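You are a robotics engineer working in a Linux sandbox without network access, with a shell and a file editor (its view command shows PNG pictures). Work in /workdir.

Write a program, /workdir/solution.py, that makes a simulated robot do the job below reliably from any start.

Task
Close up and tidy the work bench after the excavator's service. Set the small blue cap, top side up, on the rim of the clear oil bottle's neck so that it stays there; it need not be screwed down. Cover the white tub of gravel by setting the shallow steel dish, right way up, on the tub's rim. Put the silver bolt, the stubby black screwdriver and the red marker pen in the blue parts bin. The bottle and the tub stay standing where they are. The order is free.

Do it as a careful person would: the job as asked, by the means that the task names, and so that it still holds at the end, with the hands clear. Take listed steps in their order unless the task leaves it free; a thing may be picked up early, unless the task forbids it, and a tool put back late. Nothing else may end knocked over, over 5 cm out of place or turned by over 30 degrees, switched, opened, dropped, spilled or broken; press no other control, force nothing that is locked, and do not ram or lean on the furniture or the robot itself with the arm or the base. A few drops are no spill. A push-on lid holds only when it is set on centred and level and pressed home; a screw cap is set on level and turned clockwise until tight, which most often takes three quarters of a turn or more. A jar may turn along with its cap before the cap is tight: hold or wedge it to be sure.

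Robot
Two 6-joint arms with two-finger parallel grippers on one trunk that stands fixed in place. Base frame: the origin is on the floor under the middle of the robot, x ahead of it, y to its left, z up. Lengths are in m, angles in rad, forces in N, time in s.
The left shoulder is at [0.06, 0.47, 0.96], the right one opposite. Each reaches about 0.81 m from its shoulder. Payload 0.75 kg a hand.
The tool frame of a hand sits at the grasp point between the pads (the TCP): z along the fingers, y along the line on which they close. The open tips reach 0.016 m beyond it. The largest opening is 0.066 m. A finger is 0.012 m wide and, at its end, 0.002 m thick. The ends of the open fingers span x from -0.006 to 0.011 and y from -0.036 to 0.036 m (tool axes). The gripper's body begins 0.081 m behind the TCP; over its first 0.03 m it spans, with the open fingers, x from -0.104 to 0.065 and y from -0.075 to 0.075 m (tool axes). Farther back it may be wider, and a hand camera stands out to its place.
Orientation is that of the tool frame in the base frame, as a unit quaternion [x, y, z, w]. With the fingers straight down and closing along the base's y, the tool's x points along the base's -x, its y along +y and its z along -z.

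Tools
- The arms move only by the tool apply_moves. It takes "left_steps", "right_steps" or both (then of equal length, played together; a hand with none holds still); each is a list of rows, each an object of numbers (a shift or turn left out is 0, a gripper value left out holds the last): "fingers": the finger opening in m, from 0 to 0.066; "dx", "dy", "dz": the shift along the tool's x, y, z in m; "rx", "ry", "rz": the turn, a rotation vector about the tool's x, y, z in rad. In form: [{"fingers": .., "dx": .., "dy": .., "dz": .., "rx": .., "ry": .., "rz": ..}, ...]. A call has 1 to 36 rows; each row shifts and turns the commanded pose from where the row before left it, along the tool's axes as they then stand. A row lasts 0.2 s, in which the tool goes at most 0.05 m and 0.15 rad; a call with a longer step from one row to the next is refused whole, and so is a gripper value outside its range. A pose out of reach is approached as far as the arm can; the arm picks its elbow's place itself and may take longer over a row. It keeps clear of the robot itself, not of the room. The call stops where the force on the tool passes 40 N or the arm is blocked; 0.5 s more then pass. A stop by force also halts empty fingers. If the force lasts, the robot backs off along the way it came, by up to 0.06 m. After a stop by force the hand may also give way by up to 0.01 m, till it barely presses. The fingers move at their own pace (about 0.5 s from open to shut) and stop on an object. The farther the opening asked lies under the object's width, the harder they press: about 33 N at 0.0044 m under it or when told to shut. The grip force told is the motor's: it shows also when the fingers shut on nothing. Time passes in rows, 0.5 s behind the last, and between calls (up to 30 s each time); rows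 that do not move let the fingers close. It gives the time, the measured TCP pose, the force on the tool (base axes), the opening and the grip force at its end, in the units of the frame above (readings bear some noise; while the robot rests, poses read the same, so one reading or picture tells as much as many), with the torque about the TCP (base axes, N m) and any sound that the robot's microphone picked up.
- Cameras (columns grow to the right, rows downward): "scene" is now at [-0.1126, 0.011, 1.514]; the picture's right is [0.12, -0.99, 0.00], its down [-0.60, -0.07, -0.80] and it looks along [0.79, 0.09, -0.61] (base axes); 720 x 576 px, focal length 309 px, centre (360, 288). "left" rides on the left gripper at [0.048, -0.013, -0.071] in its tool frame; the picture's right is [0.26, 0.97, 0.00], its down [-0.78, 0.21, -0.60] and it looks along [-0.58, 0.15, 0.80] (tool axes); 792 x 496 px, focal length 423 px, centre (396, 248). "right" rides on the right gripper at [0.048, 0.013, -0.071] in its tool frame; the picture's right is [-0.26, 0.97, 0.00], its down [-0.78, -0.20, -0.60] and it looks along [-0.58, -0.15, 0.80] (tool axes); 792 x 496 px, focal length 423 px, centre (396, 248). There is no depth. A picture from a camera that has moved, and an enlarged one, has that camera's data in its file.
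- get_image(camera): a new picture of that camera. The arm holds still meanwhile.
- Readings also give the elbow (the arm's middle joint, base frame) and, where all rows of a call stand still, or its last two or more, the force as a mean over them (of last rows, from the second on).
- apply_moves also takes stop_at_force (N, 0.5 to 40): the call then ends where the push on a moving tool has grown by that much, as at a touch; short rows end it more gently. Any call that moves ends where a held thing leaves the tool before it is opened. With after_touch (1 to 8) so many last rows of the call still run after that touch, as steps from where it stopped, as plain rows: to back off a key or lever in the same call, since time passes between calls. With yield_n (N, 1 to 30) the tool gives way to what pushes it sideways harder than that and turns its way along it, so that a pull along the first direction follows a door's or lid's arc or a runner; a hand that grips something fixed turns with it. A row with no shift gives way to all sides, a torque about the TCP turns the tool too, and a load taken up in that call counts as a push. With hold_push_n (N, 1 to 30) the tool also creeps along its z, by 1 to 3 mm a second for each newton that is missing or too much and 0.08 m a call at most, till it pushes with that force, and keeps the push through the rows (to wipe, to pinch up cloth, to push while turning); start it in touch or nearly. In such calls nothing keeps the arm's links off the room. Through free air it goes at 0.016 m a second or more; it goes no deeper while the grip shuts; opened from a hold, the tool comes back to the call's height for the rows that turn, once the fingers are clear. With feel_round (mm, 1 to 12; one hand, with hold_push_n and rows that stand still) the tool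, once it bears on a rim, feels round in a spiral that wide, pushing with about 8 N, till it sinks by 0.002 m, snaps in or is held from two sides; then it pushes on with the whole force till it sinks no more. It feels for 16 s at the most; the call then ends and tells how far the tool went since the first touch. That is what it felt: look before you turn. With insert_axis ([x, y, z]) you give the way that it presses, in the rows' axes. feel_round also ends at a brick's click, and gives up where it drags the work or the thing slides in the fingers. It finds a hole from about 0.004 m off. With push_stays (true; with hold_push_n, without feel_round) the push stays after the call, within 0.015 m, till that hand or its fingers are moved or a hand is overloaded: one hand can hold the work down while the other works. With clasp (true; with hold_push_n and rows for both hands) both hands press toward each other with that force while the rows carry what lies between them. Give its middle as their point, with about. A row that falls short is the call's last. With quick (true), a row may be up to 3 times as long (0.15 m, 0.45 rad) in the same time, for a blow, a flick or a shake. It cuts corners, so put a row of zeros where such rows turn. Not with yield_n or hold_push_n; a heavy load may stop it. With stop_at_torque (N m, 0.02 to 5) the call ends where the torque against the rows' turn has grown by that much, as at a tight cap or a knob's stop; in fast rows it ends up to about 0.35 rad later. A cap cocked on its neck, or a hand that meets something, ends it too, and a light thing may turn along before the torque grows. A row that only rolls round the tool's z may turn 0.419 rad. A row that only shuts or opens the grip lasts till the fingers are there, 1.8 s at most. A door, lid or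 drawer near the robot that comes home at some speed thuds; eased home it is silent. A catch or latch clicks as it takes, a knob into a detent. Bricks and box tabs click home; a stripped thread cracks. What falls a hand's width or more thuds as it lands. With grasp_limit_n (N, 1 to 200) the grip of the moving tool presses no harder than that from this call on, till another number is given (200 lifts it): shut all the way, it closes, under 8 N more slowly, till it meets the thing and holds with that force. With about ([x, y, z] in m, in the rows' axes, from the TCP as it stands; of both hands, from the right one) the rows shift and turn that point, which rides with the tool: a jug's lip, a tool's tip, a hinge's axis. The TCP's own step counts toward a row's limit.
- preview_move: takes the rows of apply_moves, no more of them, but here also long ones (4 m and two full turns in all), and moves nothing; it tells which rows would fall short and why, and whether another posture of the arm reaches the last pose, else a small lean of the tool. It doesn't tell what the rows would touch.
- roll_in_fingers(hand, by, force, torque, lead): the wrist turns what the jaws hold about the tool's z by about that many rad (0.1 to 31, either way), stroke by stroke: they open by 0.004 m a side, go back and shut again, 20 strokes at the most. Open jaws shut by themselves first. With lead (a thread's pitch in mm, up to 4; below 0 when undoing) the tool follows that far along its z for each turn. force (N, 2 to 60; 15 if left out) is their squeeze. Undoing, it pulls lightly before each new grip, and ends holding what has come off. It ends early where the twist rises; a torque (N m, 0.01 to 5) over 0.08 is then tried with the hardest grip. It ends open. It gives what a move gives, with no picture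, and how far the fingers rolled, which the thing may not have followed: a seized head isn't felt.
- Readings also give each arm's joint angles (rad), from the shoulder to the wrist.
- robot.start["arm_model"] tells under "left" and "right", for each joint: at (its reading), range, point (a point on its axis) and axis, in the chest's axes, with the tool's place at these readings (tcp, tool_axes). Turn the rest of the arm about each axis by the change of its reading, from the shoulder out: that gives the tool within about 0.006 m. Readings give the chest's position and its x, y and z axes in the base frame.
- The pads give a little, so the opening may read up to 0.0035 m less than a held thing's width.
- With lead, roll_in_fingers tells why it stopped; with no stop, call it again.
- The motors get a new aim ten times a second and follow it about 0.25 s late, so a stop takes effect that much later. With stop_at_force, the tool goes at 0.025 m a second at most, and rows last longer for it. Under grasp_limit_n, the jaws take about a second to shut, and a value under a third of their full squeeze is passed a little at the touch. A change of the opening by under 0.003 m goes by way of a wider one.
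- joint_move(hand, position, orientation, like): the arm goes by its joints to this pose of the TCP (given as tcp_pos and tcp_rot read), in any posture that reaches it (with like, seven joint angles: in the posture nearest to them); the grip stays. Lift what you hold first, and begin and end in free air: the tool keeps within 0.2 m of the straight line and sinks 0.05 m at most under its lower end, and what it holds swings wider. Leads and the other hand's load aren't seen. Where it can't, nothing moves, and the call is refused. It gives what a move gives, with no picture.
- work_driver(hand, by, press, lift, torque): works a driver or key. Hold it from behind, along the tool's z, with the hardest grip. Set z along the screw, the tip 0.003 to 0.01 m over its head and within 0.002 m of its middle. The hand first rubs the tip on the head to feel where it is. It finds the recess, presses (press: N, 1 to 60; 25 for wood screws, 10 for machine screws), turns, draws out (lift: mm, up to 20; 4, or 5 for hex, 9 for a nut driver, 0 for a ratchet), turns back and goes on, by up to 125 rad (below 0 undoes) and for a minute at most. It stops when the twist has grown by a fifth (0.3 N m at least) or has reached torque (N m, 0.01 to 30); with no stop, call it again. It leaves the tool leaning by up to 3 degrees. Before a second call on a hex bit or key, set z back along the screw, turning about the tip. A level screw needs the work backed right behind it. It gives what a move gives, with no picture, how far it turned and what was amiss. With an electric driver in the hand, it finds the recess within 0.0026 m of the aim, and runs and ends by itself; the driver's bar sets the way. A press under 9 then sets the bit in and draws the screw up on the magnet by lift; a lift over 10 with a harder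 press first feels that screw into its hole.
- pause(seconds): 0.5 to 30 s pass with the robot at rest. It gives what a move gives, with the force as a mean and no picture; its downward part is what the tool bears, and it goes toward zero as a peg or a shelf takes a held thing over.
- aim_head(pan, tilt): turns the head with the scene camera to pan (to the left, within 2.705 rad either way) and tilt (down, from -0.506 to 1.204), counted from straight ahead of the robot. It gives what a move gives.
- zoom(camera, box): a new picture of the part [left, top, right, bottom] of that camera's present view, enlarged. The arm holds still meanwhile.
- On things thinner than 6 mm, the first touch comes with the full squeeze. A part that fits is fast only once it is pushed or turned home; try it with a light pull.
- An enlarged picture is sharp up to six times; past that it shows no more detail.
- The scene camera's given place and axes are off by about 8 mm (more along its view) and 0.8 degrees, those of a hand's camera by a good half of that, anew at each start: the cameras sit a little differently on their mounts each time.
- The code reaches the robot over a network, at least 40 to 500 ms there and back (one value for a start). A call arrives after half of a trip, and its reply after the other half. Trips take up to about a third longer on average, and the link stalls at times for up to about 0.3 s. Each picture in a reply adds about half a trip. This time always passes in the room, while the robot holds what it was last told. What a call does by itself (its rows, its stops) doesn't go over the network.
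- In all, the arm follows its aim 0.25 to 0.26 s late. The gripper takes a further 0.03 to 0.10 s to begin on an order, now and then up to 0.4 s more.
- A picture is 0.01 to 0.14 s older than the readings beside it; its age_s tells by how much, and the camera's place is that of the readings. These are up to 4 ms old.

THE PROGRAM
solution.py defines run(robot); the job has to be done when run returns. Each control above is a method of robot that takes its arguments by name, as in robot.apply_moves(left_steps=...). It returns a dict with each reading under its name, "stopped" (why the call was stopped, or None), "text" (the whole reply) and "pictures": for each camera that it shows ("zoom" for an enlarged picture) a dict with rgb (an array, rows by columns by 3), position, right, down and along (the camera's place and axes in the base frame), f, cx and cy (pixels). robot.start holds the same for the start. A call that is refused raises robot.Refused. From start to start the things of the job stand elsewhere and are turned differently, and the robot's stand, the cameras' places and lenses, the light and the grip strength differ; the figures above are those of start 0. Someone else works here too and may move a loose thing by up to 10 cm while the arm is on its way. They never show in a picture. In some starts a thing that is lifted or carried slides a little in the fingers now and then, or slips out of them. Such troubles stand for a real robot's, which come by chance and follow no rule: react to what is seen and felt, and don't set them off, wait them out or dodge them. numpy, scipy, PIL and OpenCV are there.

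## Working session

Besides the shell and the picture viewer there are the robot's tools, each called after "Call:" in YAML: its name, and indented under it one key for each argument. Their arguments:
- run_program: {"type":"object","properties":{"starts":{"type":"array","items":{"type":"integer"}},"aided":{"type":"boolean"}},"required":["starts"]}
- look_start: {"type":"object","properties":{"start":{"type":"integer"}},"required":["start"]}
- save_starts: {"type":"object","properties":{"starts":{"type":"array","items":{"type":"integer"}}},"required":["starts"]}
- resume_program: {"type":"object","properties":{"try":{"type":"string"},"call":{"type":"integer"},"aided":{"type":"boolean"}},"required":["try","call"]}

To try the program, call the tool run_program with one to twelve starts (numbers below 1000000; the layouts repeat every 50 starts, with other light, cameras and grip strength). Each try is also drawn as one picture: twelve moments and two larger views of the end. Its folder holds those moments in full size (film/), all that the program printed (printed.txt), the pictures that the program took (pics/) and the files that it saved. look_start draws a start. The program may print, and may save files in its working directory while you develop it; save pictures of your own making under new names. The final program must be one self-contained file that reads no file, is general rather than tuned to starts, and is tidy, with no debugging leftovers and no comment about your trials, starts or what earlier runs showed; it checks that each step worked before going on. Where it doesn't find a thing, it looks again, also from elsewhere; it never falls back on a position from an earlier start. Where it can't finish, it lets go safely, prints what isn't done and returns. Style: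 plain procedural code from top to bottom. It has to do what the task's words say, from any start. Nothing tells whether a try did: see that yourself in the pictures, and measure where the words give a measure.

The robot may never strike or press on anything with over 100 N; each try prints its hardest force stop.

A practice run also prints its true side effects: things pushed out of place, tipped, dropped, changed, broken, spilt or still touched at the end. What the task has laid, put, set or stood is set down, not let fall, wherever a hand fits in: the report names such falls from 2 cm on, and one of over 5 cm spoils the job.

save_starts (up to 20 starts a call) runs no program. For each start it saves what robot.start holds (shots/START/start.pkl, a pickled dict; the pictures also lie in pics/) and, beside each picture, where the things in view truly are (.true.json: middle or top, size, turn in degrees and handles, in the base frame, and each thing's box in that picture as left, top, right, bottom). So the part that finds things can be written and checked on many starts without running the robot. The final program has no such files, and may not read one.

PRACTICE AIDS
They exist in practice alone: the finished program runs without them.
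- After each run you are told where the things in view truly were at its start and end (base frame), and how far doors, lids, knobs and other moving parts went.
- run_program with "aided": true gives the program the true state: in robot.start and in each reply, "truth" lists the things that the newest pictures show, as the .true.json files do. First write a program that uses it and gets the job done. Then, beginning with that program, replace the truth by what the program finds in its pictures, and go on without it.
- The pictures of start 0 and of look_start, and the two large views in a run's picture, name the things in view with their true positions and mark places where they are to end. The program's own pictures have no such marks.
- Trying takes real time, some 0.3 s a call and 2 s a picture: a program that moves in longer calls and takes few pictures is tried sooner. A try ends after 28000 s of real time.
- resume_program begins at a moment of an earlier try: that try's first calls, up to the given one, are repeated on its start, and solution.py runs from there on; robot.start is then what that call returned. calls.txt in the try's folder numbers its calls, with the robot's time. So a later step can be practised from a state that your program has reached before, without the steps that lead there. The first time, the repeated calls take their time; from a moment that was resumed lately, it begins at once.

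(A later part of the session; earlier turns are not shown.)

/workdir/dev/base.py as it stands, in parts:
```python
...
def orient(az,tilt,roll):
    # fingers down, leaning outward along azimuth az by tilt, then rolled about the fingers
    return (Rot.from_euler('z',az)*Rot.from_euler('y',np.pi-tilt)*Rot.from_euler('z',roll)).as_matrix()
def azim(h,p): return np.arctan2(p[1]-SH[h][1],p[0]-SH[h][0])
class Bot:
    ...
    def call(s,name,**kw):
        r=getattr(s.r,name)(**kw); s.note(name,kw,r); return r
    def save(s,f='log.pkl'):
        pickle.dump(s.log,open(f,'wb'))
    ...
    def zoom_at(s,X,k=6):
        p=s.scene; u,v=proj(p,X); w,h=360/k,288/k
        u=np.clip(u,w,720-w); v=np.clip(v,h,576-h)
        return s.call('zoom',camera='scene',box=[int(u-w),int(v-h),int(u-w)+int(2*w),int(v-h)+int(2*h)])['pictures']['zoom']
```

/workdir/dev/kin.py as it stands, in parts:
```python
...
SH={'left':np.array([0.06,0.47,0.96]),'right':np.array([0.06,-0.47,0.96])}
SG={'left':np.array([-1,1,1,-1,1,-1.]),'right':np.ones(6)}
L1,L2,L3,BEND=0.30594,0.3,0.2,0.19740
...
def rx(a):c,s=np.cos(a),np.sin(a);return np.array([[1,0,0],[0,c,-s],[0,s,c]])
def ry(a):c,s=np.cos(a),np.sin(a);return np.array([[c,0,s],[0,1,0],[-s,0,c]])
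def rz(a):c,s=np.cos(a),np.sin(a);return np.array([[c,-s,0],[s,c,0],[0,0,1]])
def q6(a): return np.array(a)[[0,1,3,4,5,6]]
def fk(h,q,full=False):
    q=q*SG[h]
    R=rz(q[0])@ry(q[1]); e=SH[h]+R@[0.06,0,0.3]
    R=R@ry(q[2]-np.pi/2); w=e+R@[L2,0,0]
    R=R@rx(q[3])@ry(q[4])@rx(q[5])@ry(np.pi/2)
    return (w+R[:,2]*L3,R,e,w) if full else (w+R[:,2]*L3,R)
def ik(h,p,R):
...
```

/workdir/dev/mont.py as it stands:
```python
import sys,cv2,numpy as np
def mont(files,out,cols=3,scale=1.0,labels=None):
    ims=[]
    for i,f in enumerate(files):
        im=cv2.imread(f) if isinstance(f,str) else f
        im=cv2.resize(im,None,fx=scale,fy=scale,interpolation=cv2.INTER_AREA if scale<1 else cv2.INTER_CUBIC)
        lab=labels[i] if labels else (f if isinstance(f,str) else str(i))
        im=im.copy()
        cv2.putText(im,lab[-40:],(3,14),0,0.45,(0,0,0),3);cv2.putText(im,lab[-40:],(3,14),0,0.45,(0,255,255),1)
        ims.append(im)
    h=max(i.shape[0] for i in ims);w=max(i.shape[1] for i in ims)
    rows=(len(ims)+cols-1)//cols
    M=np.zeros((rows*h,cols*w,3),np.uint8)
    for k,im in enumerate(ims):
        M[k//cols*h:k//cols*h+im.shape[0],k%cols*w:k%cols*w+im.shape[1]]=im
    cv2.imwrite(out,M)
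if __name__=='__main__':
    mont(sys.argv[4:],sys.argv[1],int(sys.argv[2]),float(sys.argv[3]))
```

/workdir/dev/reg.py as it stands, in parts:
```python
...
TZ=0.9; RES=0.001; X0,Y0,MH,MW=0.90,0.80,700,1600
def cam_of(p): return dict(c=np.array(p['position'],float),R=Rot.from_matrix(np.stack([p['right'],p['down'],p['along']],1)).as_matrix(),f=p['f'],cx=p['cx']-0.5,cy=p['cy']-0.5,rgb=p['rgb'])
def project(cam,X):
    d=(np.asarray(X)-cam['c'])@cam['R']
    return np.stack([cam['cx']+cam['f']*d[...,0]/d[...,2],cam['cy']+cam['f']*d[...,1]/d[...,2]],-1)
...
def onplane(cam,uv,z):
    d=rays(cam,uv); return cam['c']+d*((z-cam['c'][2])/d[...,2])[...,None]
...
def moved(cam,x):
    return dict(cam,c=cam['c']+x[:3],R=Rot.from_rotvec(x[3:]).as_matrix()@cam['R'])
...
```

```bash
cd /workdir; cat > /tmp/m.py <<'E'
import pickle,sys
sys.path.insert(0,'dev')
from kin import *
from reg import *
np.set_printoptions(suppress=True,linewidth=200,precision=4)
for h in('left','right'):
    P=[];Q=[]
    for s in range(40):
        d=pickle.load(open(f'shots/{s}/start.pkl','rb'))
        cam=cam_of(d['pictures'][h]); R=Rot.from_quat(d[h+'_tcp_rot']).as_matrix()
        P.append(R.T@(cam['c']-d[h+'_tcp_pos'])); Q.append(Rot.from_matrix(R.T@cam['R']).as_rotvec())
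    print(h,np.mean(P,0),np.std(P,0),np.mean(Q,0),np.std(Q,0)); print(Rot.from_rotvec(np.mean(Q,0)).as_matrix().T)
O=pickle.load(open('/tmp/reg0.pkl','rb'))
for h in('left','right'):
    P=[];Q=[]
    for i,c,cam,l,uv,X,x in O:
        if c==h:
            R=Rot.from_quat(l[h+'_tcp_rot']).as_matrix()
            P.append(R.T@(cam['c']-l[h+'_tcp_pos'])); Q.append(Rot.from_matrix(R.T@cam['R']).as_rotvec())
    print(h,np.mean(P,0),np.std(P,0),np.mean(Q,0),np.std(Q,0))
import json
A=[]
for s in range(40):
    T={}
    for c in ['scene','left','right']:
        for t in json.load(open(f'shots/{s}/pics/000_{c}.true.json'))['things']: T[t['name']]=t
    d=pickle.load(open(f'shots/{s}/start.pkl','rb'))
    N=['lid','bottle of hydraulic oil','steel parts dish','tub of model gravel','marker pen','parts bin','stubby screwdriver','bolt']
    A.append([T[n]['centre'] if n in T else [np.nan]*3 for n in N])
    if s>=20: print(s,' '.join('%s(%.2f,%.2f,%d)'%(n.split()[-1][:4],*T[n]['centre'][:2],T[n]['yaw']) for n in N if n in T),d['left_tcp_pos'][1],d['right_tcp_pos'][1])
A=np.array(A)
for k,n in enumerate(N):
    dl=np.hypot(A[:,k,0]-.06,A[:,k,1]-.47);dr=np.hypot(A[:,k,0]-.06,A[:,k,1]+.47)
    print(n,np.nanmin(A[:,k],0),np.nanmax(A[:,k],0),'L',np.nanmax(dl).round(3),'R',np.nanmax(dr).round(3),'best',np.nanmax(np.minimum(dl,dr)).round(3))
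pickle.dump(A,open('/tmp/A.pkl','wb'))
E
python3 /tmp/m.py
```

```text
left [ 0.048  -0.0127 -0.0712] [0.0005 0.0005 0.0004] [-0.5436 -0.4189  1.2644] [0.0011 0.0012 0.0011]
[[ 0.2558  0.9667  0.0003]
 [-0.7757  0.2054 -0.5967]
 [-0.5769  0.1524  0.8024]]
right [ 0.048   0.0127 -0.0706] [0.0006 0.0006 0.0002] [-0.4482 -0.5828  1.759 ] [0.0011 0.0012 0.0009]
[[-0.256   0.9667  0.0002]
 [-0.7756 -0.2052 -0.5969]
 [-0.577  -0.153   0.8023]]
left [ 0.0479 -0.0123 -0.0712] [0.0003 0.0003 0.0003] [-0.5433 -0.4187  1.2654] [0.001  0.0012 0.001 ]
right [ 0.0478  0.0135 -0.0704] [0.0005 0.0004 0.0003] [-0.4475 -0.5827  1.7611] [0.0014 0.0013 0.0009]
20 lid(0.44,-0.40,-90) oil(0.31,-0.16,-169) dish(0.55,0.06,-92) grav(0.48,-0.20,114) pen(0.43,0.51,57) bin(0.46,0.28,76) scre(0.30,-0.02,-136) bolt(0.39,0.01,50) 0.4698 -0.4701
21 lid(0.54,-0.40,-90) oil(0.50,-0.31,34) dish(0.62,0.06,-90) grav(0.42,-0.16,-34) pen(0.45,0.43,75) bin(0.57,0.25,100) scre(0.39,0.19,-70) bolt(0.41,-0.01,19) 0.4698 -0.4699
22 lid(0.54,-0.40,-90) oil(0.64,-0.27,-92) dish(0.63,-0.06,-10) grav(0.40,-0.14,169) pen(0.37,0.48,-78) bin(0.54,0.28,-94) scre(0.40,0.12,-74) bolt(0.48,0.11,90) 0.4699 -0.4704
23 lid(0.54,-0.35,-90) oil(0.56,-0.24,161) dish(0.61,0.11,-22) grav(0.55,-0.08,27) pen(0.50,0.55,173) bin(0.58,0.34,82) scre(0.42,0.15,176) bolt(0.40,0.07,-79) 0.1949 -0.4702
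24 lid(0.49,-0.45,-90) oil(0.57,-0.29,27) dish(0.57,0.01,-90) grav(0.43,-0.17,175) pen(0.37,0.45,99) bin(0.51,0.21,-90) scre(0.34,0.14,104) bolt(0.32,0.03,67) 0.4705 -0.4696
25 lid(0.54,-0.40,-90) oil(0.47,-0.26,169) dish(0.65,0.07,-176) grav(0.59,-0.22,-6) pen(0.42,0.49,-123) bin(0.53,0.29,-96) scre(0.51,0.09,-139) bolt(0.37,-0.01,130) 0.4698 -0.4701
26 lid(0.44,-0.60,-90) oil(0.39,-0.45,112) dish(0.51,-0.15,92) grav(0.33,-0.30,-26) pen(0.41,0.33,149) bin(0.36,0.12,40) scre(0.31,-0.07,3) bolt(0.31,-0.16,-35) 0.4697 -0.2883
27 lid(0.54,-0.40,-90) oil(0.49,-0.28,-47) dish(0.62,0.06,-90) grav(0.60,-0.14,-100) pen(0.51,0.45,171) bin(0.48,0.27,117) scre(0.48,0.12,-1) bolt(0.47,0.05,111) 0.47 -0.4703
28 lid(0.59,-0.40,-90) oil(0.52,-0.26,150) dish(0.65,0.07,-70) grav(0.58,-0.13,81) pen(0.59,0.49,-81) bin(0.63,0.27,84) scre(0.51,0.10,-109) bolt(0.46,-0.05,7) 0.47 -0.4703
29 lid(0.54,-0.40,-90) oil(0.45,-0.36,113) dish(0.62,0.06,-90) grav(0.59,-0.21,115) pen(0.46,0.46,-67) bin(0.60,0.26,-100) scre(0.39,0.15,178) bolt(0.41,0.01,59) 0.4704 -0.4697
30 lid(0.54,-0.35,-90) oil(0.45,-0.32,3) dish(0.62,0.12,169) grav(0.55,-0.16,-153) pen(0.46,0.52,175) bin(0.59,0.33,90) scre(0.45,0.18,-179) bolt(0.42,0.10,-52) 0.4701 -0.4706
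31 lid(0.49,-0.35,-90) oil(0.41,-0.23,1) dish(0.56,0.11,-160) grav(0.49,-0.09,-73) pen(0.36,0.55,26) bin(0.43,0.36,100) scre(0.38,0.17,81) bolt(0.39,0.06,158) 0.2003 -0.47
32 lid(0.59,-0.40,-90) oil(0.49,-0.35,156) dish(0.68,0.07,76) grav(0.54,-0.15,-1) pen(0.52,0.47,-16) bin(0.52,0.30,69) scre(0.43,0.10,-101) bolt(0.48,-0.01,43) 0.4698 -0.4698
33 lid(0.54,-0.40,-90) oil(0.49,-0.22,172) dish(0.62,0.06,-90) grav(0.54,-0.10,-90) pen(0.49,0.44,-124) bin(0.62,0.25,91) scre(0.48,0.10,-112) bolt(0.44,-0.07,-136) 0.47 -0.4697
34 lid(0.49,-0.35,-90) oil(0.35,-0.19,-163) dish(0.57,-0.02,156) grav(0.37,-0.04,32) pen(0.41,0.49,-148) bin(0.54,0.32,95) scre(0.36,0.14,-116) bolt(0.39,0.07,0) 0.1938 -0.47
35 lid(0.49,-0.45,-90) oil(0.56,-0.31,166) dish(0.57,0.01,-90) grav(0.54,-0.16,-160) pen(0.51,0.41,105) bin(0.42,0.25,91) scre(0.42,0.05,119) bolt(0.34,-0.07,-30) 0.4698 -0.4708
36 lid(0.59,-0.40,-90) oil(0.51,-0.22,168) dish(0.67,0.06,-90) grav(0.49,-0.08,-155) pen(0.57,0.52,171) bin(0.64,0.32,89) scre(0.43,0.15,-118) bolt(0.51,0.10,-52) 0.4703 -0.4702
37 lid(0.54,-0.50,-90) oil(0.46,-0.50,58) dish(0.62,-0.04,-90) grav(0.41,-0.22,-119) pen(0.49,0.35,20) bin(0.52,0.21,96) scre(0.51,-0.04,88) bolt(0.48,0.03,176) 0.4698 -0.4708
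38 lid(0.59,-0.35,-90) oil(0.68,-0.28,-9) dish(0.67,0.11,-90) grav(0.50,-0.12,-102) pen(0.54,0.51,-5) bin(0.67,0.33,112) scre(0.45,0.28,-64) bolt(0.52,0.08,21) 0.1888 -0.47
39 lid(0.54,-0.40,-90) oil(0.44,-0.35,-110) dish(0.62,0.06,-90) grav(0.44,-0.09,-161) pen(0.50,0.44,-47) bin(0.47,0.28,81) scre(0.40,0.10,-172) bolt(0.51,0.03,117) 0.4697 -0.4699
lid [ 0.44  -0.6    0.908] [ 0.59  -0.25   0.908] L 1.135 R 0.543 best 0.543
bottle of hydraulic oil [ 0.311 -0.496  0.994] [ 0.676 -0.097  0.994] L 1.045 R 0.645 best 0.645
steel parts dish [ 0.508 -0.15   0.921] [0.68  0.199 0.921] L 0.839 R 0.855 best 0.738
tub of model gravel [ 0.33  -0.3    0.943] [0.603 0.036 0.943] L 0.88 R 0.7 best 0.688
marker pen [0.318 0.328 0.909] [0.587 0.573 0.909] L 0.527 R 1.125 best 0.527
parts bin [0.361 0.12  0.962] [0.674 0.404 0.962] L 0.675 R 1.011 best 0.675
stubby screwdriver [ 0.29  -0.067  0.916] [0.51  0.284 0.916] L 0.678 R 0.849 best 0.62
bolt [ 0.304 -0.187  0.909] [0.52  0.17  0.909] L 0.725 R 0.764 best 0.623
```

```bash
cd /workdir; cat > /tmp/f.py <<'E'
import pickle,sys
sys.path.insert(0,'dev')
from kin import *
from reg import *
np.set_printoptions(suppress=True,linewidth=200,precision=2)
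L=pickle.load(open('runs/004_start0/log_e2.pkl','rb'))
scene=cam_of(L[0][2]['pictures']['scene'])
O=pickle.load(open('/tmp/reg0.pkl','rb'))
MT={'left':(np.array([0.048,-0.0127,-0.0710]),Rot.from_rotvec([-0.5436,-0.4189,1.2644]).as_matrix()),'right':(np.array([0.048,0.0127,-0.0710]),Rot.from_rotvec([-0.4482,-0.5828,1.759]).as_matrix())}
D=[]
rng=np.random.default_rng(0)
for i,h,cam,l,uv,X,x in O:
    R=cam['R']@MT[h][1].T; p=cam['c']-R@MT[h][0]; q=ik(h,p,R)
    if q is None: q=q6(l[h+'_joint angles'])
    k=rng.permutation(len(uv))[:40]
    D.append((h,q,cam,uv[k],project(scene,X[k]),p,R))
def levers(h,q):
    p,R,e,w=fk(h,q,True); a=rz(q[0]*SG[h][0])[:,0]
    com=w+R@[-0.01,0,0.09]; S=SH[h]
    t2=(0.8*((e+S)/2-S)+0.8*((e+w)/2+0.05*(w-e)-S)+0.9*(com-S))@a
    t3=(0.8*((e+w)/2-e)+0.9*(com-e))@a
    t5=0.9*(com-w)@a
    return np.array([0,t2,t3,0,t5,0])*9.81
def model(x,h,q,p0,R0,mode):
    y=x[6:][:21] if h=='left' else x[6:][21:]
    dq=y[:6]+y[12:18]*levers(h,q)
    p1,R1=fk(h,q); p,R=fk(h,q+dq); p=p-p1+p0+y[18:21]; R=R@R1.T@R0
    return p,R,y
def res(x,mode,per=False):
    sc=moved(scene,x[:6]); out=[]
    for h,q,cam,uv,suv,p0,R0 in D:
        p,R,y=model(x,h,q,p0,R0,mode)
        c=dict(cam,c=p+R@(MT[h][0]+y[6:9]),R=R@Rot.from_rotvec(y[9:12]).as_matrix()@MT[h][1])
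        out.append(((onplane(c,uv,TZ)-onplane(sc,suv,TZ))[:,:2]/0.001))
    if per: return out
    sig=np.r_[[0.008]*3,[0.014]*3,np.tile(np.r_[[0.03]*6,[0.004]*3,[0.007]*3,[0.01*mode[0]+1e-7]*6,[0.005*mode[1]+1e-7]*3],2)]
    return np.r_[np.concatenate(out).ravel()/2,x/sig]
for mode in((0,0),(1,0),(1,1)):
    s=least_squares(res,np.zeros(48),args=(mode,),x_scale=0.01,method='lm'); x=s.x
    r=res(x,mode,True)
    print(mode,'rms',np.sqrt(np.mean(np.concatenate(r)**2)))
    print(' scene',x[:3]*1000,np.degrees(x[3:6]))
    for y in(x[6:27],x[27:]): print(' off',np.degrees(y[:6]),'mount',y[6:9]*1000,np.degrees(y[9:12]),'flex deg/Nm',np.degrees(y[12:18]),'base',y[18:]*1000)
    print(np.array([np.linalg.norm(a.mean(0)) for a in r]))
for h,q,cam,uv,suv,p0,R0 in D[::3]:
    p,R,y=model(x,h,q,p0,R0,mode); print(h,p0,(p-p0)*1000,np.degrees(Rot.from_matrix(R@R0.T).as_rotvec()))
E
time python3 /tmp/f.py
```

```text
(0, 0) rms 0.4561088124747517
 scene [-0.39  1.28  0.04] [-0.22  0.59 -0.16]
 off [ 0.31  0.21 -0.42 -1.34 -0.01  2.38] mount [ 5.06  1.63 -2.12] [-0.12 -0.01 -0.15] flex deg/Nm [0. 0. 0. 0. 0. 0.] base [-0.  0. -0.]
 off [-0.08 -0.02 -0.15  0.5  -0.77  0.7 ] mount [-4.98 -0.03  5.93] [-0.51  0.19  0.03] flex deg/Nm [ 0. -0. -0.  0.  0.  0.] base [ 0. -0. -0.]
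[0.33 0.68 0.06 0.24 0.35 0.08 0.14 0.25 0.18 0.32 0.33 0.19 0.25 0.84 0.23 0.25 0.39 0.39 0.25 0.2  0.18 0.11 0.41 0.2  0.43 0.21 0.08 0.11 0.22 0.39 0.33 0.2  0.24 0.43]
(1, 0) rms 0.42738922807229807
 scene [-0.05  1.48  0.02] [-0.24  0.59 -0.13]
 off [ 0.26  0.23 -1.12 -1.32  0.2   2.36] mount [ 5.03  1.55 -0.8 ] [-0.13 -0.02 -0.15] flex deg/Nm [ 0.   -0.    0.12  0.    0.11  0.  ] base [-0.  0. -0.]
 off [-0.07  0.37 -0.11  0.5  -0.88  0.65] mount [-4.53  0.1   5.27] [-0.49  0.11  0.02] flex deg/Nm [ 0.   -0.03 -0.04  0.    0.13  0.  ] base [ 0. -0. -0.]
[0.23 0.69 0.05 0.22 0.32 0.09 0.11 0.24 0.09 0.1  0.14 0.2  0.37 0.51 0.13 0.4  0.38 0.36 0.12 0.26 0.13 0.1  0.14 0.17 0.32 0.33 0.09 0.07 0.05 0.17 0.33 0.3  0.2  0.22]
(1, 1) rms 0.4136943435170341
 scene [-0.32  1.35  0.38] [-0.24  0.59 -0.09]
 off [ 0.24  0.21 -1.07 -1.33  0.16  2.38] mount [ 4.95  1.51 -1.4 ] [-0.13  0.   -0.15] flex deg/Nm [ 0.   -0.    0.12  0.    0.04  0.  ] base [-0.37  0.36 -0.38]
 off [ 0.01  0.26 -0.24  0.52 -0.8   0.66] mount [-4.83  0.09  4.58] [-0.48  0.14  0.02] flex deg/Nm [ 0.   -0.02 -0.02  0.   -0.01  0.  ] base [ 0.49 -0.89 -1.91]
[0.23 0.63 0.06 0.23 0.33 0.09 0.13 0.24 0.13 0.1  0.12 0.18 0.37 0.52 0.14 0.32 0.34 0.39 0.11 0.24 0.09 0.15 0.15 0.16 0.29 0.21 0.07 0.02 0.15 0.21 0.29 0.26 0.29 0.29]
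right [ 0.3  -0.47  1.16] [ 4.52  0.9  -1.16] [ 0.5  -0.92 -0.49]
left [0.3  0.2  1.15] [2.58 1.37 1.53] [ 0.62 -1.14  2.56]
left [0.3  0.2  1.15] [2.59 1.36 1.52] [ 0.63 -1.15  2.56]
left [0.36 0.42 1.01] [2.44 3.21 1.72] [ 1.22 -0.46  1.87]
left [0.48 0.45 1.1 ] [1.23 3.08 1.66] [ 0.58 -0.26  2.18]
left [0.42 0.06 1.1 ] [1.73 1.42 1.26] [ 0.15 -0.61  2.61]
left [0.55 0.08 1.01] [1.43 1.16 1.15] [ 0.05 -0.32  2.07]
left [0.3  0.48 1.16] [0.68 3.79 1.77] [ 1.25 -0.15  2.58]
right [ 0.5  -0.48  0.99] [ 4.71  0.89 -1.07] [ 0.48 -1.03 -0.72]
right [ 0.5  -0.48  1.1 ] [4.35 0.91 0.04] [ 0.7  -1.01 -0.55]
right [ 0.42 -0.06  1.2 ] [0.8  2.42 0.91] [ 1.32 -0.06 -0.25]
right [ 0.3  -0.41  1.2 ] [ 3.84  1.75 -0.34] [ 0.81 -0.72 -0.42]
real	0m8.111s
user	0m7.428s
sys	0m0.777s
```

```bash
cd /workdir; cat > dev/e3.py <<'E'
def jmove(b,h,q,still=1,speed=1.0,fingers=None,**kw):
    q0=b.qc[h]; n=1
    while True:
        P=[fk(h,q0+(q-q0)*k/n) for k in range(n+1)]
        rows=[]
        for (p0,R0),(p1,R1) in zip(P,P[1:]):
            d=R0.T@(p1-p0); r=Rot.from_matrix(R0.T@R1).as_rotvec(); rows.append(np.r_[d,r])
        rows=np.array(rows)
        if np.linalg.norm(rows[:,:3],axis=1).max()<0.045*speed and np.linalg.norm(rows[:,3:],axis=1).max()<0.14*speed: break
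        n+=1
    rows=[dict(zip(('dx','dy','dz','rx','ry','rz'),map(float,r))) for r in rows]+[{'dx':0.0}]*still
    if fingers is not None: rows[0]['fingers']=fingers
    for i in range(0,len(rows),36): r=b.call('apply_moves',**{h+'_steps':rows[i:i+36]},**kw)
    b.qc[h]=q.copy()
    qm=q6(r[h+'_joint angles'])
    b.rec.append((h,q0,q.copy(),qm,r['time'],r[h+'_tcp_pos'],r[h+'_tcp_rot'],r[h+'_ft_force'],r[h+'_ft_torque'],n,still))
    if r['stopped'] or 'reach' in r['text']: print('!!',r['stopped'],[l for l in r['text'].split('\n') if 'reach' in l])
    return r
def run(robot):
    b=Bot(robot); b.rec=[]
    b.scene=robot.start['pictures']['scene']
    b.qc={h:q6(robot.start[h+'_joint angles']) for h in SH}
    rng=np.random.default_rng(1)
    h='left'
    for r,z,t in ((0.28,1.16,0),(0.42,1.10,0),(0.52,1.04,0),(0.6,1.08,0.5),(0.68,1.05,0.7)):
        q=ik(h,SH[h]*[1,1,0]+[r*np.cos(0.05),r*np.sin(-0.05),z],orient(-0.05,t,0))
        print(r,z,t,q)
        jmove(b,h,q)
        for k in range(8):
            q1=q+rng.choice([-1,1],6)*[0.04,0.05,0.05,0.05,0.05,0.05]
            jmove(b,h,q1,speed=(0.3 if k%2 else 1))
            if k in(2,5):
                jmove(b,h,q1,still=0); jmove(b,h,q1,still=8)
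        if r in(0.42,0.6):
            jmove(b,h,q+0.06); 
            for k in range(1,13): jmove(b,h,q+0.06-0.007*k,still=0)
            for k in range(11,-1,-1): jmove(b,h,q+0.06-0.007*k,still=0)
    for h in SH:
        sg=1 if h=='left' else -1
        for p,t,ro in (([0.3,0.2,1.17],0,0),([0.45,0.12,1.16],0.4,0),([0.4,0.02,1.17],0.7,1.57),([0.6,0.4,1.16],0.6,-1.57)):
            p=np.array(p)*[1,sg,1]
            jmove(b,h,ik(h,p,orient(azim(h,p),t,ro)),fingers=0.066 if ro==0 else 0.02)
            b.call('get_image',camera=h)
            b.zoom_at(p*0.7+0.3*SH[h]+[0,0,0.08],1.6)
        jmove(b,h,ik(h,np.array([0.3,0.47*sg,1.16]),orient(0,0,0)))
    b.save('log_e3.pkl'); pickle.dump(b.rec,open('rec.pkl','wb'))
E
cat dev/base.py dev/kin.py dev/e3.py > solution.py
```

```text
(no output)
```

Call:
run_program:
  starts: [1]
  aided: true

```text
start 1: the program ran to its end; ended at 175 s after 141 calls; force stops 0; side effects: none; picture: runs/005_start1/film.png
truly, at the start (base frame, m): lid middle [0.49, -0.45, 0.908], turned -90.0 degrees; bottle of hydraulic oil middle [0.603, -0.368, 0.994], turned 33.0 degrees; steel parts dish middle [0.581, 0.005, 0.921], turned 115.0 degrees; tub of model gravel middle [0.408, -0.178, 0.943], turned -103.0 degrees; marker pen middle [0.365, 0.429, 0.909], turned -33.0 degrees; parts bin middle [0.434, 0.236, 0.962], turned 77.0 degrees; stubby screwdriver middle [0.339, 0.068, 0.916], turned -106.0 degrees; bolt middle [0.415, -0.063, 0.909], turned -122.0 degrees; kitchen scale tare button middle [0.584, 0.405, 0.919], slid to -0.0 (shut 0.0, open 0.002); right bench drawer middle [0.468, -0.32, 0.789], slid to 0.0 (shut 0.0, open 0.34); kitchen scale middle [0.67, 0.46, 0.909], turned -90.0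 degrees
truly, at the end (base frame, m): lid middle [0.49, -0.45, 0.908], turned -90.0 degrees; bottle of hydraulic oil middle [0.603, -0.368, 0.994], turned 33.0 degrees; steel parts dish middle [0.581, 0.005, 0.921], turned 115.0 degrees; tub of model gravel middle [0.408, -0.178, 0.943], turned -103.0 degrees; marker pen middle [0.365, 0.429, 0.909], turned -33.0 degrees; parts bin middle [0.434, 0.236, 0.962], turned 77.0 degrees; stubby screwdriver middle [0.339, 0.068, 0.916], turned -106.0 degrees; bolt middle [0.415, -0.063, 0.909], turned -122.0 degrees; kitchen scale tare button middle [0.584, 0.405, 0.919], slid to -0.0 (shut 0.0, open 0.002); right bench drawer middle [0.468, -0.32, 0.789], slid to 0.0 (shut 0.0, open 0.34); kitchen scale middle [0.67, 0.46, 0.909], turned -90.0 degrees
truly, parts that move: kitchen scale tare button slides from 0 (shut) to 2 (open) mm: -0 at the start, -0 to -0 on the way, -0 at the end; right bench drawer slides from 0 (shut) to 340 (open) mm: 0 at the start, 0 to 0 on the way, 0 at the end; left bench drawer slides from 0 (shut) to 340 (open) mm: 0 at the start, 0 to 0 on the way, 0 at the end; degreaser spray trigger turns from 0 (shut) to 20 (open) degrees: -0 at the start, -0 to -0 on the way, -0 at the end; charger start key slides from 0 (shut) to 2 (open) mm: -0 at the start, -0 to -0 on the way, -0 at the end; oil flow dial turns from -120 (shut) to 120 (open) degrees: 0 at the start, 0 to 0 on the way, 0 at the end; left stick turns from 0 (shut) to 25 (open) degrees: 0 at the start, 0 to 0 on the way, 0 at the end; left stick sideways turns from 0 (shut) to 25 (open) degrees: -0 at the start, -0 to -0 on the way, -0 at the end
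0.28 1.16 0 [ 5.00000000e-02 -2.13287466e-01  1.46503654e+00 -5.54570497e-33
  1.88984358e+00  8.88332590e-17]
0.42 1.1 0 [ 5.00000000e-02  2.28310733e-01  1.13647640e+00  2.54754320e-33
  1.77680552e+00 -3.61189302e-17]
0.52 1.04 0 [ 5.00000000e-02  6.56147932e-01  6.48512834e-01 -1.07856610e-33
  1.83693189e+00  1.56882843e-17]
0.6 1.08 0.5 [ 5.00000000e-02  5.78092218e-01  7.32953235e-01 -9.51737053e-18
  1.33054720e+00  2.65391184e-17]
0.68 1.05 0.7 [ 5.00000000e-02  8.50119583e-01  4.15691366e-01 -9.58631494e-18
  1.17578170e+00  5.55759581e-18]
```

```bash
cd /workdir; cat > /tmp/a.py <<'E'
import pickle,sys
sys.path.insert(0,'dev')
from kin import *
np.set_printoptions(suppress=True,linewidth=200)
R=pickle.load(open('runs/005_start1/rec.pkl','rb'))
for k,(h,q0,q,qm,t,p,rot,F,T,n,still) in enumerate(R):
    if k<13 or 13<=k<52 or k>77 and k<92 or k>115: print(k,h[0],n,still,''.join('+' if a>1e-6 else '-' if a<-1e-6 else '0' for a in q-q0),np.round((qm-q)*1000).astype(int),np.round((np.array(p)-fk(h,q)[0])*1000).astype(int),np.round(F).astype(int))
E
python3 /tmp/a.py
```

```text
0 l 1 1 ++-+-- [-3 -7  8 -2  0  3] [-3  1  0] [-10   2  -9]
1 l 1 1 -+++-- [  4  -1 -19  -1  12   6] [-1 -1  6] [ 0 -1  6]
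2 l 3 1 +0--+0 [-4 -1  2  3 -1  1] [-1  1  0] [-10   3 -11]
3 l 2 1 -0000+ [ 7 -1  0 -2 -1  1] [-1 -2  0] [0 0 1]
4 l 1 0 000000 [ 6 -1  0 -2 -1  1] [-1 -1  0] [-1 -1  1]
5 l 1 8 000000 [ 6 -1  0 -2 -1  1] [ 0 -1  0] [-2 -1  0]
6 l 3 1 0-++00 [ 0 20 -7 -3 -1 -1] [ 5  0 -3] [13  0  8]
7 l 2 1 +0-0-- [-1 12 18 -1  0  5] [ 1  1 -9] [ 1  1 -6]
8 l 5 1 -0+-00 [ 0 12 -4  3 -4 -2] [ 3 -1 -2] [10 -1  9]
9 l 1 0 000000 [ 0 12 -2  3 -4 -1] [ 3 -1 -2] [ 9 -1  8]
10 l 1 8 000000 [ 0 12 -2  3 -4 -1] [ 3 -1 -3] [9 0 7]
11 l 1 1 +0000+ [-3 10  0 -2 -4 -6] [ 3  0 -3] [8 0 8]
12 l 4 1 -0-000 [-1 12  9  1 -4 -3] [ 2  0 -6] [-1 -2 -9]
13 l 4 1 ++-+-- [ -6 -12  16   0   0  -3] [-4  3  1] [-17   1  -8]
14 l 1 1 ++-+-+ [-4  0  1 -1 13 -3] [-3  3  1] [-18   2  -9]
15 l 3 1 0-+-00 [-3 30 -3  6  1 -3] [  4  -1 -11] [21 -3 10]
16 l 2 1 -+-000 [ 2  0  1 -1  3 -1] [-1 -1  1] [-20   0 -11]
17 l 1 0 000000 [ 2  0  0 -1  3 -1] [-1 -1  1] [-20  -1 -10]
18 l 1 8 000000 [ 2  0 -2 -1  3 -1] [-1 -1  1] [-15   1  -9]
19 l 4 1 000++0 [ 0  5 -9 -1  2  1] [1 0 1] [-15   0  -9]
20 l 1 1 0-+00- [ -1  37 -11   2   0   5] [  6   0 -11] [21 -1  8]
21 l 4 1 00-00+ [-1 33  5  2  2 -3] [  4   0 -14] [ 2  0 -7]
22 l 1 0 000000 [-1 31  3  2  2 -3] [  4   0 -14] [ 2  0 -6]
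23 l 1 8 000000 [-1 31  1  2  2 -3] [  4   0 -13] [ 4  0 -4]
24 l 2 1 0++--0 [ -1   3 -13   3   3  -3] [1 0 3] [-1 -2  5]
25 l 5 1 +00++0 [ -1   3 -11  -5  -1   1] [2 1 2] [2 0 2]
26 l 1 1 ++++++ [-4 -5 -4 -2 -8  1] [1 2 4] [0 0 4]
27 l 1 0 ------ [0 3 3 3 3 3] [-1  0 -1] [-12   0  -5]
28 l 1 0 ------ [-2 10  5  5  3  1] [-1  0 -5] [-5 -1 -3]
29 l 1 0 ------ [ 4 17  5 -1  6  3] [ 0 -1 -8] [-6  0 -6]
30 l 1 0 ------ [ 2 24  3 -1  4  1] [  1  -1 -10] [ 1 -1 -3]
31 l 1 0 ------ [ 0 31  0  3 10 -1] [  1  -1 -12] [-2 -1 -6]
32 l 1 0 ------ [-2 38  0  5 10 -4] [  2  -1 -15] [ 2 -1 -5]
33 l 1 0 ------ [-2 39 -2  5 10 -1] [  3  -1 -15] [ 3 -2 -6]
34 l 1 0 ------ [ 4 37  3 -1  8 -1] [  2  -1 -16] [ 2 -1 -5]
35 l 1 0 ------ [ 0 40 -2  3 10  3] [  3  -1 -16] [ 3 -1 -5]
36 l 1 0 ------ [ 2 39  0  0  8  3] [  3  -1 -16] [ 2  0 -4]
37 l 1 0 ------ [ 0 37  3  7  6  1] [  3  -1 -16] [ 5 -1 -3]
38 l 1 0 ------ [ 0 37  0  5  5 -2] [  4  -1 -15] [ 9 -1 -1]
39 l 1 0 ++++++ [-2 28 -5 -4 -2 -4] [ 5  1 -9] [17  0  8]
40 l 1 0 ++++++ [-3 21 -9 -2 -1 -4] [ 4  2 -5] [13  1  7]
41 l 1 0 ++++++ [ -5  12 -11  -4  -1  -4] [ 3  2 -2] [9 0 6]
42 l 1 0 ++++++ [-5  5 -9 -2 -1 -2] [2 3 1] [3 0 3]
43 l 1 0 ++++++ [ -3  -2 -11  -2  -6  -4] [2 2 4] [0 0 4]
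44 l 1 0 ++++++ [ -5   2 -14   1   1  -4] [2 2 4] [0 0 4]
45 l 1 0 ++++++ [ -2  -2 -11  -6  -3  -1] [2 2 5] [1 1 5]
46 l 1 0 ++++++ [ -5  -2 -13  -1  -1  -2] [2 2 5] [-1  0  3]
47 l 1 0 ++++++ [-2 -3 -7 -4 -4  1] [1 1 4] [-1  0  3]
48 l 1 0 ++++++ [-2 -2 -9 -6 -1 -2] [2 2 4] [3 0 5]
49 l 1 0 ++++++ [ -4  -5 -11  -2  -4  -4] [2 2 5] [1 1 3]
50 l 1 0 ++++++ [-5 -5 -6 -2 -4 -2] [1 2 4] [2 0 6]
51 l 3 1 -+--+- [ -1   7 -15   2  17   2] [-1  0  1] [-26   2  -8]
78 l 1 0 ------ [  2  17 -22   3  19   1] [ 0 -2 -3] [-24   1  -9]
79 l 1 0 ------ [  0  25 -23   3  23  -2] [ 0 -1 -7] [-19   1  -8]
80 l 1 0 ------ [  4  32 -18  -2  23   3] [  0  -2 -13] [-10   1  -5]
81 l 1 0 ------ [  4  38 -11   3  14   1] [  1  -3 -19] [ 1 -1 -3]
82 l 1 0 ------ [  2  45 -11  -1  14  -1] [  2  -2 -23] [27 -3  6]
83 l 1 0 ------ [ 0 48 -9  6 16 -2] [  2  -1 -25] [22 -2  4]
84 l 1 0 ------ [ 4 43 -2  1  7  3] [  2  -2 -25] [27 -3  7]
85 l 1 0 ------ [ 4 48 -4  1 11  1] [  3  -2 -28] [ 3 -1 -8]
86 l 1 0 ------ [  4  52 -13  -2  16   3] [  3  -2 -27] [ 3  0 -6]
87 l 1 0 ------ [  2  55 -20   1  19   0] [  4  -1 -28] [ 4  0 -6]
88 l 1 0 ------ [  4  57 -23   0  21   1] [  5  -2 -27] [ 7 -1 -3]
89 l 1 0 ------ [  2  52 -21   3  14  -2] [  6  -2 -24] [30 -1 10]
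90 l 1 0 ++++++ [ -3  43 -18   0   7  -6] [  5   2 -19] [ 8  0 -2]
91 l 1 0 ++++++ [  0  34 -21  -7   9   0] [  4   1 -13] [22  0 10]
116 l 4 1 -+-0-0 [ 2  0  6 -7  7 -2] [-1  2 -2] [-4  4 -1]
117 l 13 1 +-+0-- [  1  45 -10 -10  13  -1] [  5  -5 -22] [ 17 -22  13]
118 l 28 1 --+0++ [  2  40 -16   0  10  -3] [  7  -2 -17] [10 -2  1]
119 l 12 1 --+0+- [ -5  15  -2   2 -11  -3] [ 5  1 -3] [12  0  9]
120 r 8 1 ++-+++ [  6  -3  19  -9 -11   2] [-1  0 -4] [-12 -14 -16]
121 r 4 1 -+-0-0 [ 7  3  2 -9 12  0] [-3  0 -3] [-20 -16 -17]
122 r 11 1 +-+0-+ [  3  43 -15 -10  15  -3] [  4   6 -20] [15 20 11]
123 r 19 1 --+0+- [  5  40 -18  -3  11   4] [  6   3 -16] [-1 -1 -7]
124 r 13 1 --+0++ [ 5 16 -8 -2 -4 -2] [ 5  1 -2] [11  0  8]
```

```bash
cd /workdir; cat > /tmp/a.py <<'E'
import pickle,sys,cv2,itertools
sys.path.insert(0,'dev')
from kin import *
from reg import *
from mont import mont
def frames(h,q):
    q=q*SG[h]
    R1=rz(q[0])@ry(q[1]); e=SH[h]+R1@[0.06,0,0.3]
    R2=R1@ry(q[2]-np.pi/2); w=e+R2@[L2,0,0]
    R3=R2@rx(q[3]); R4=R3@ry(q[4]); R5=R4@rx(q[5])@ry(np.pi/2)
    return [(SH[h],R1),(e,R2),(w,R3),(w,R4),(w+R5[:,2]*L3,R5)]
B=[(0,(-.02,.02,-.025,.025,0,.26)),(0,(-.03,.085,-.045,.045,.25,.33)),(1,(-.02,.2,-.025,.025,-.02,.02)),(2,(-.125,.02,-.04,.04,-.03,.03)),(3,(-.02,.07,-.03,.03,-.025,.045)),
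(4,(-.025,.035,-.075,.075,-.11,-.081)),(4,(-.104,-.06,-.022,.022,-.125,-.09)),(4,(.04,.065,-.022,.022,-.09,-.065))]
L=pickle.load(open('runs/005_start1/log_e3.pkl','rb'))
ims=[]
for k,(n,kw,e,l) in enumerate(L):
    if n=='zoom':
        h=list(L[k-1][2]['pictures'])[0]
        cam=cam_of(e['pictures']['zoom']); im=cv2.resize((255*(cam['rgb'][...,::-1]/255.)**0.6).astype('u1'),None,fx=1.3,fy=1.3)
        F=frames(h,q6(l[h+'_joint angles']))
        for j,(f,bx) in enumerate(B):
            C=np.array(list(itertools.product(bx[0:2],bx[2:4],bx[4:6])))
            uv=project(cam,F[f][0]+C@F[f][1].T)*1.3
            for a,b in itertools.combinations(range(8),2):
                if (a^b) in(1,2,4): cv2.line(im,tuple(uv[a].astype(int)),tuple(uv[b].astype(int)),[(0,0,255),(0,255,0),(0,255,255)][j%3],1)
        ims.append(im)
mont([ims[i] for i in(1,2,6,7)],'view/m.png',2)
E
python3 /tmp/a.py
```

```text
(no output)
```

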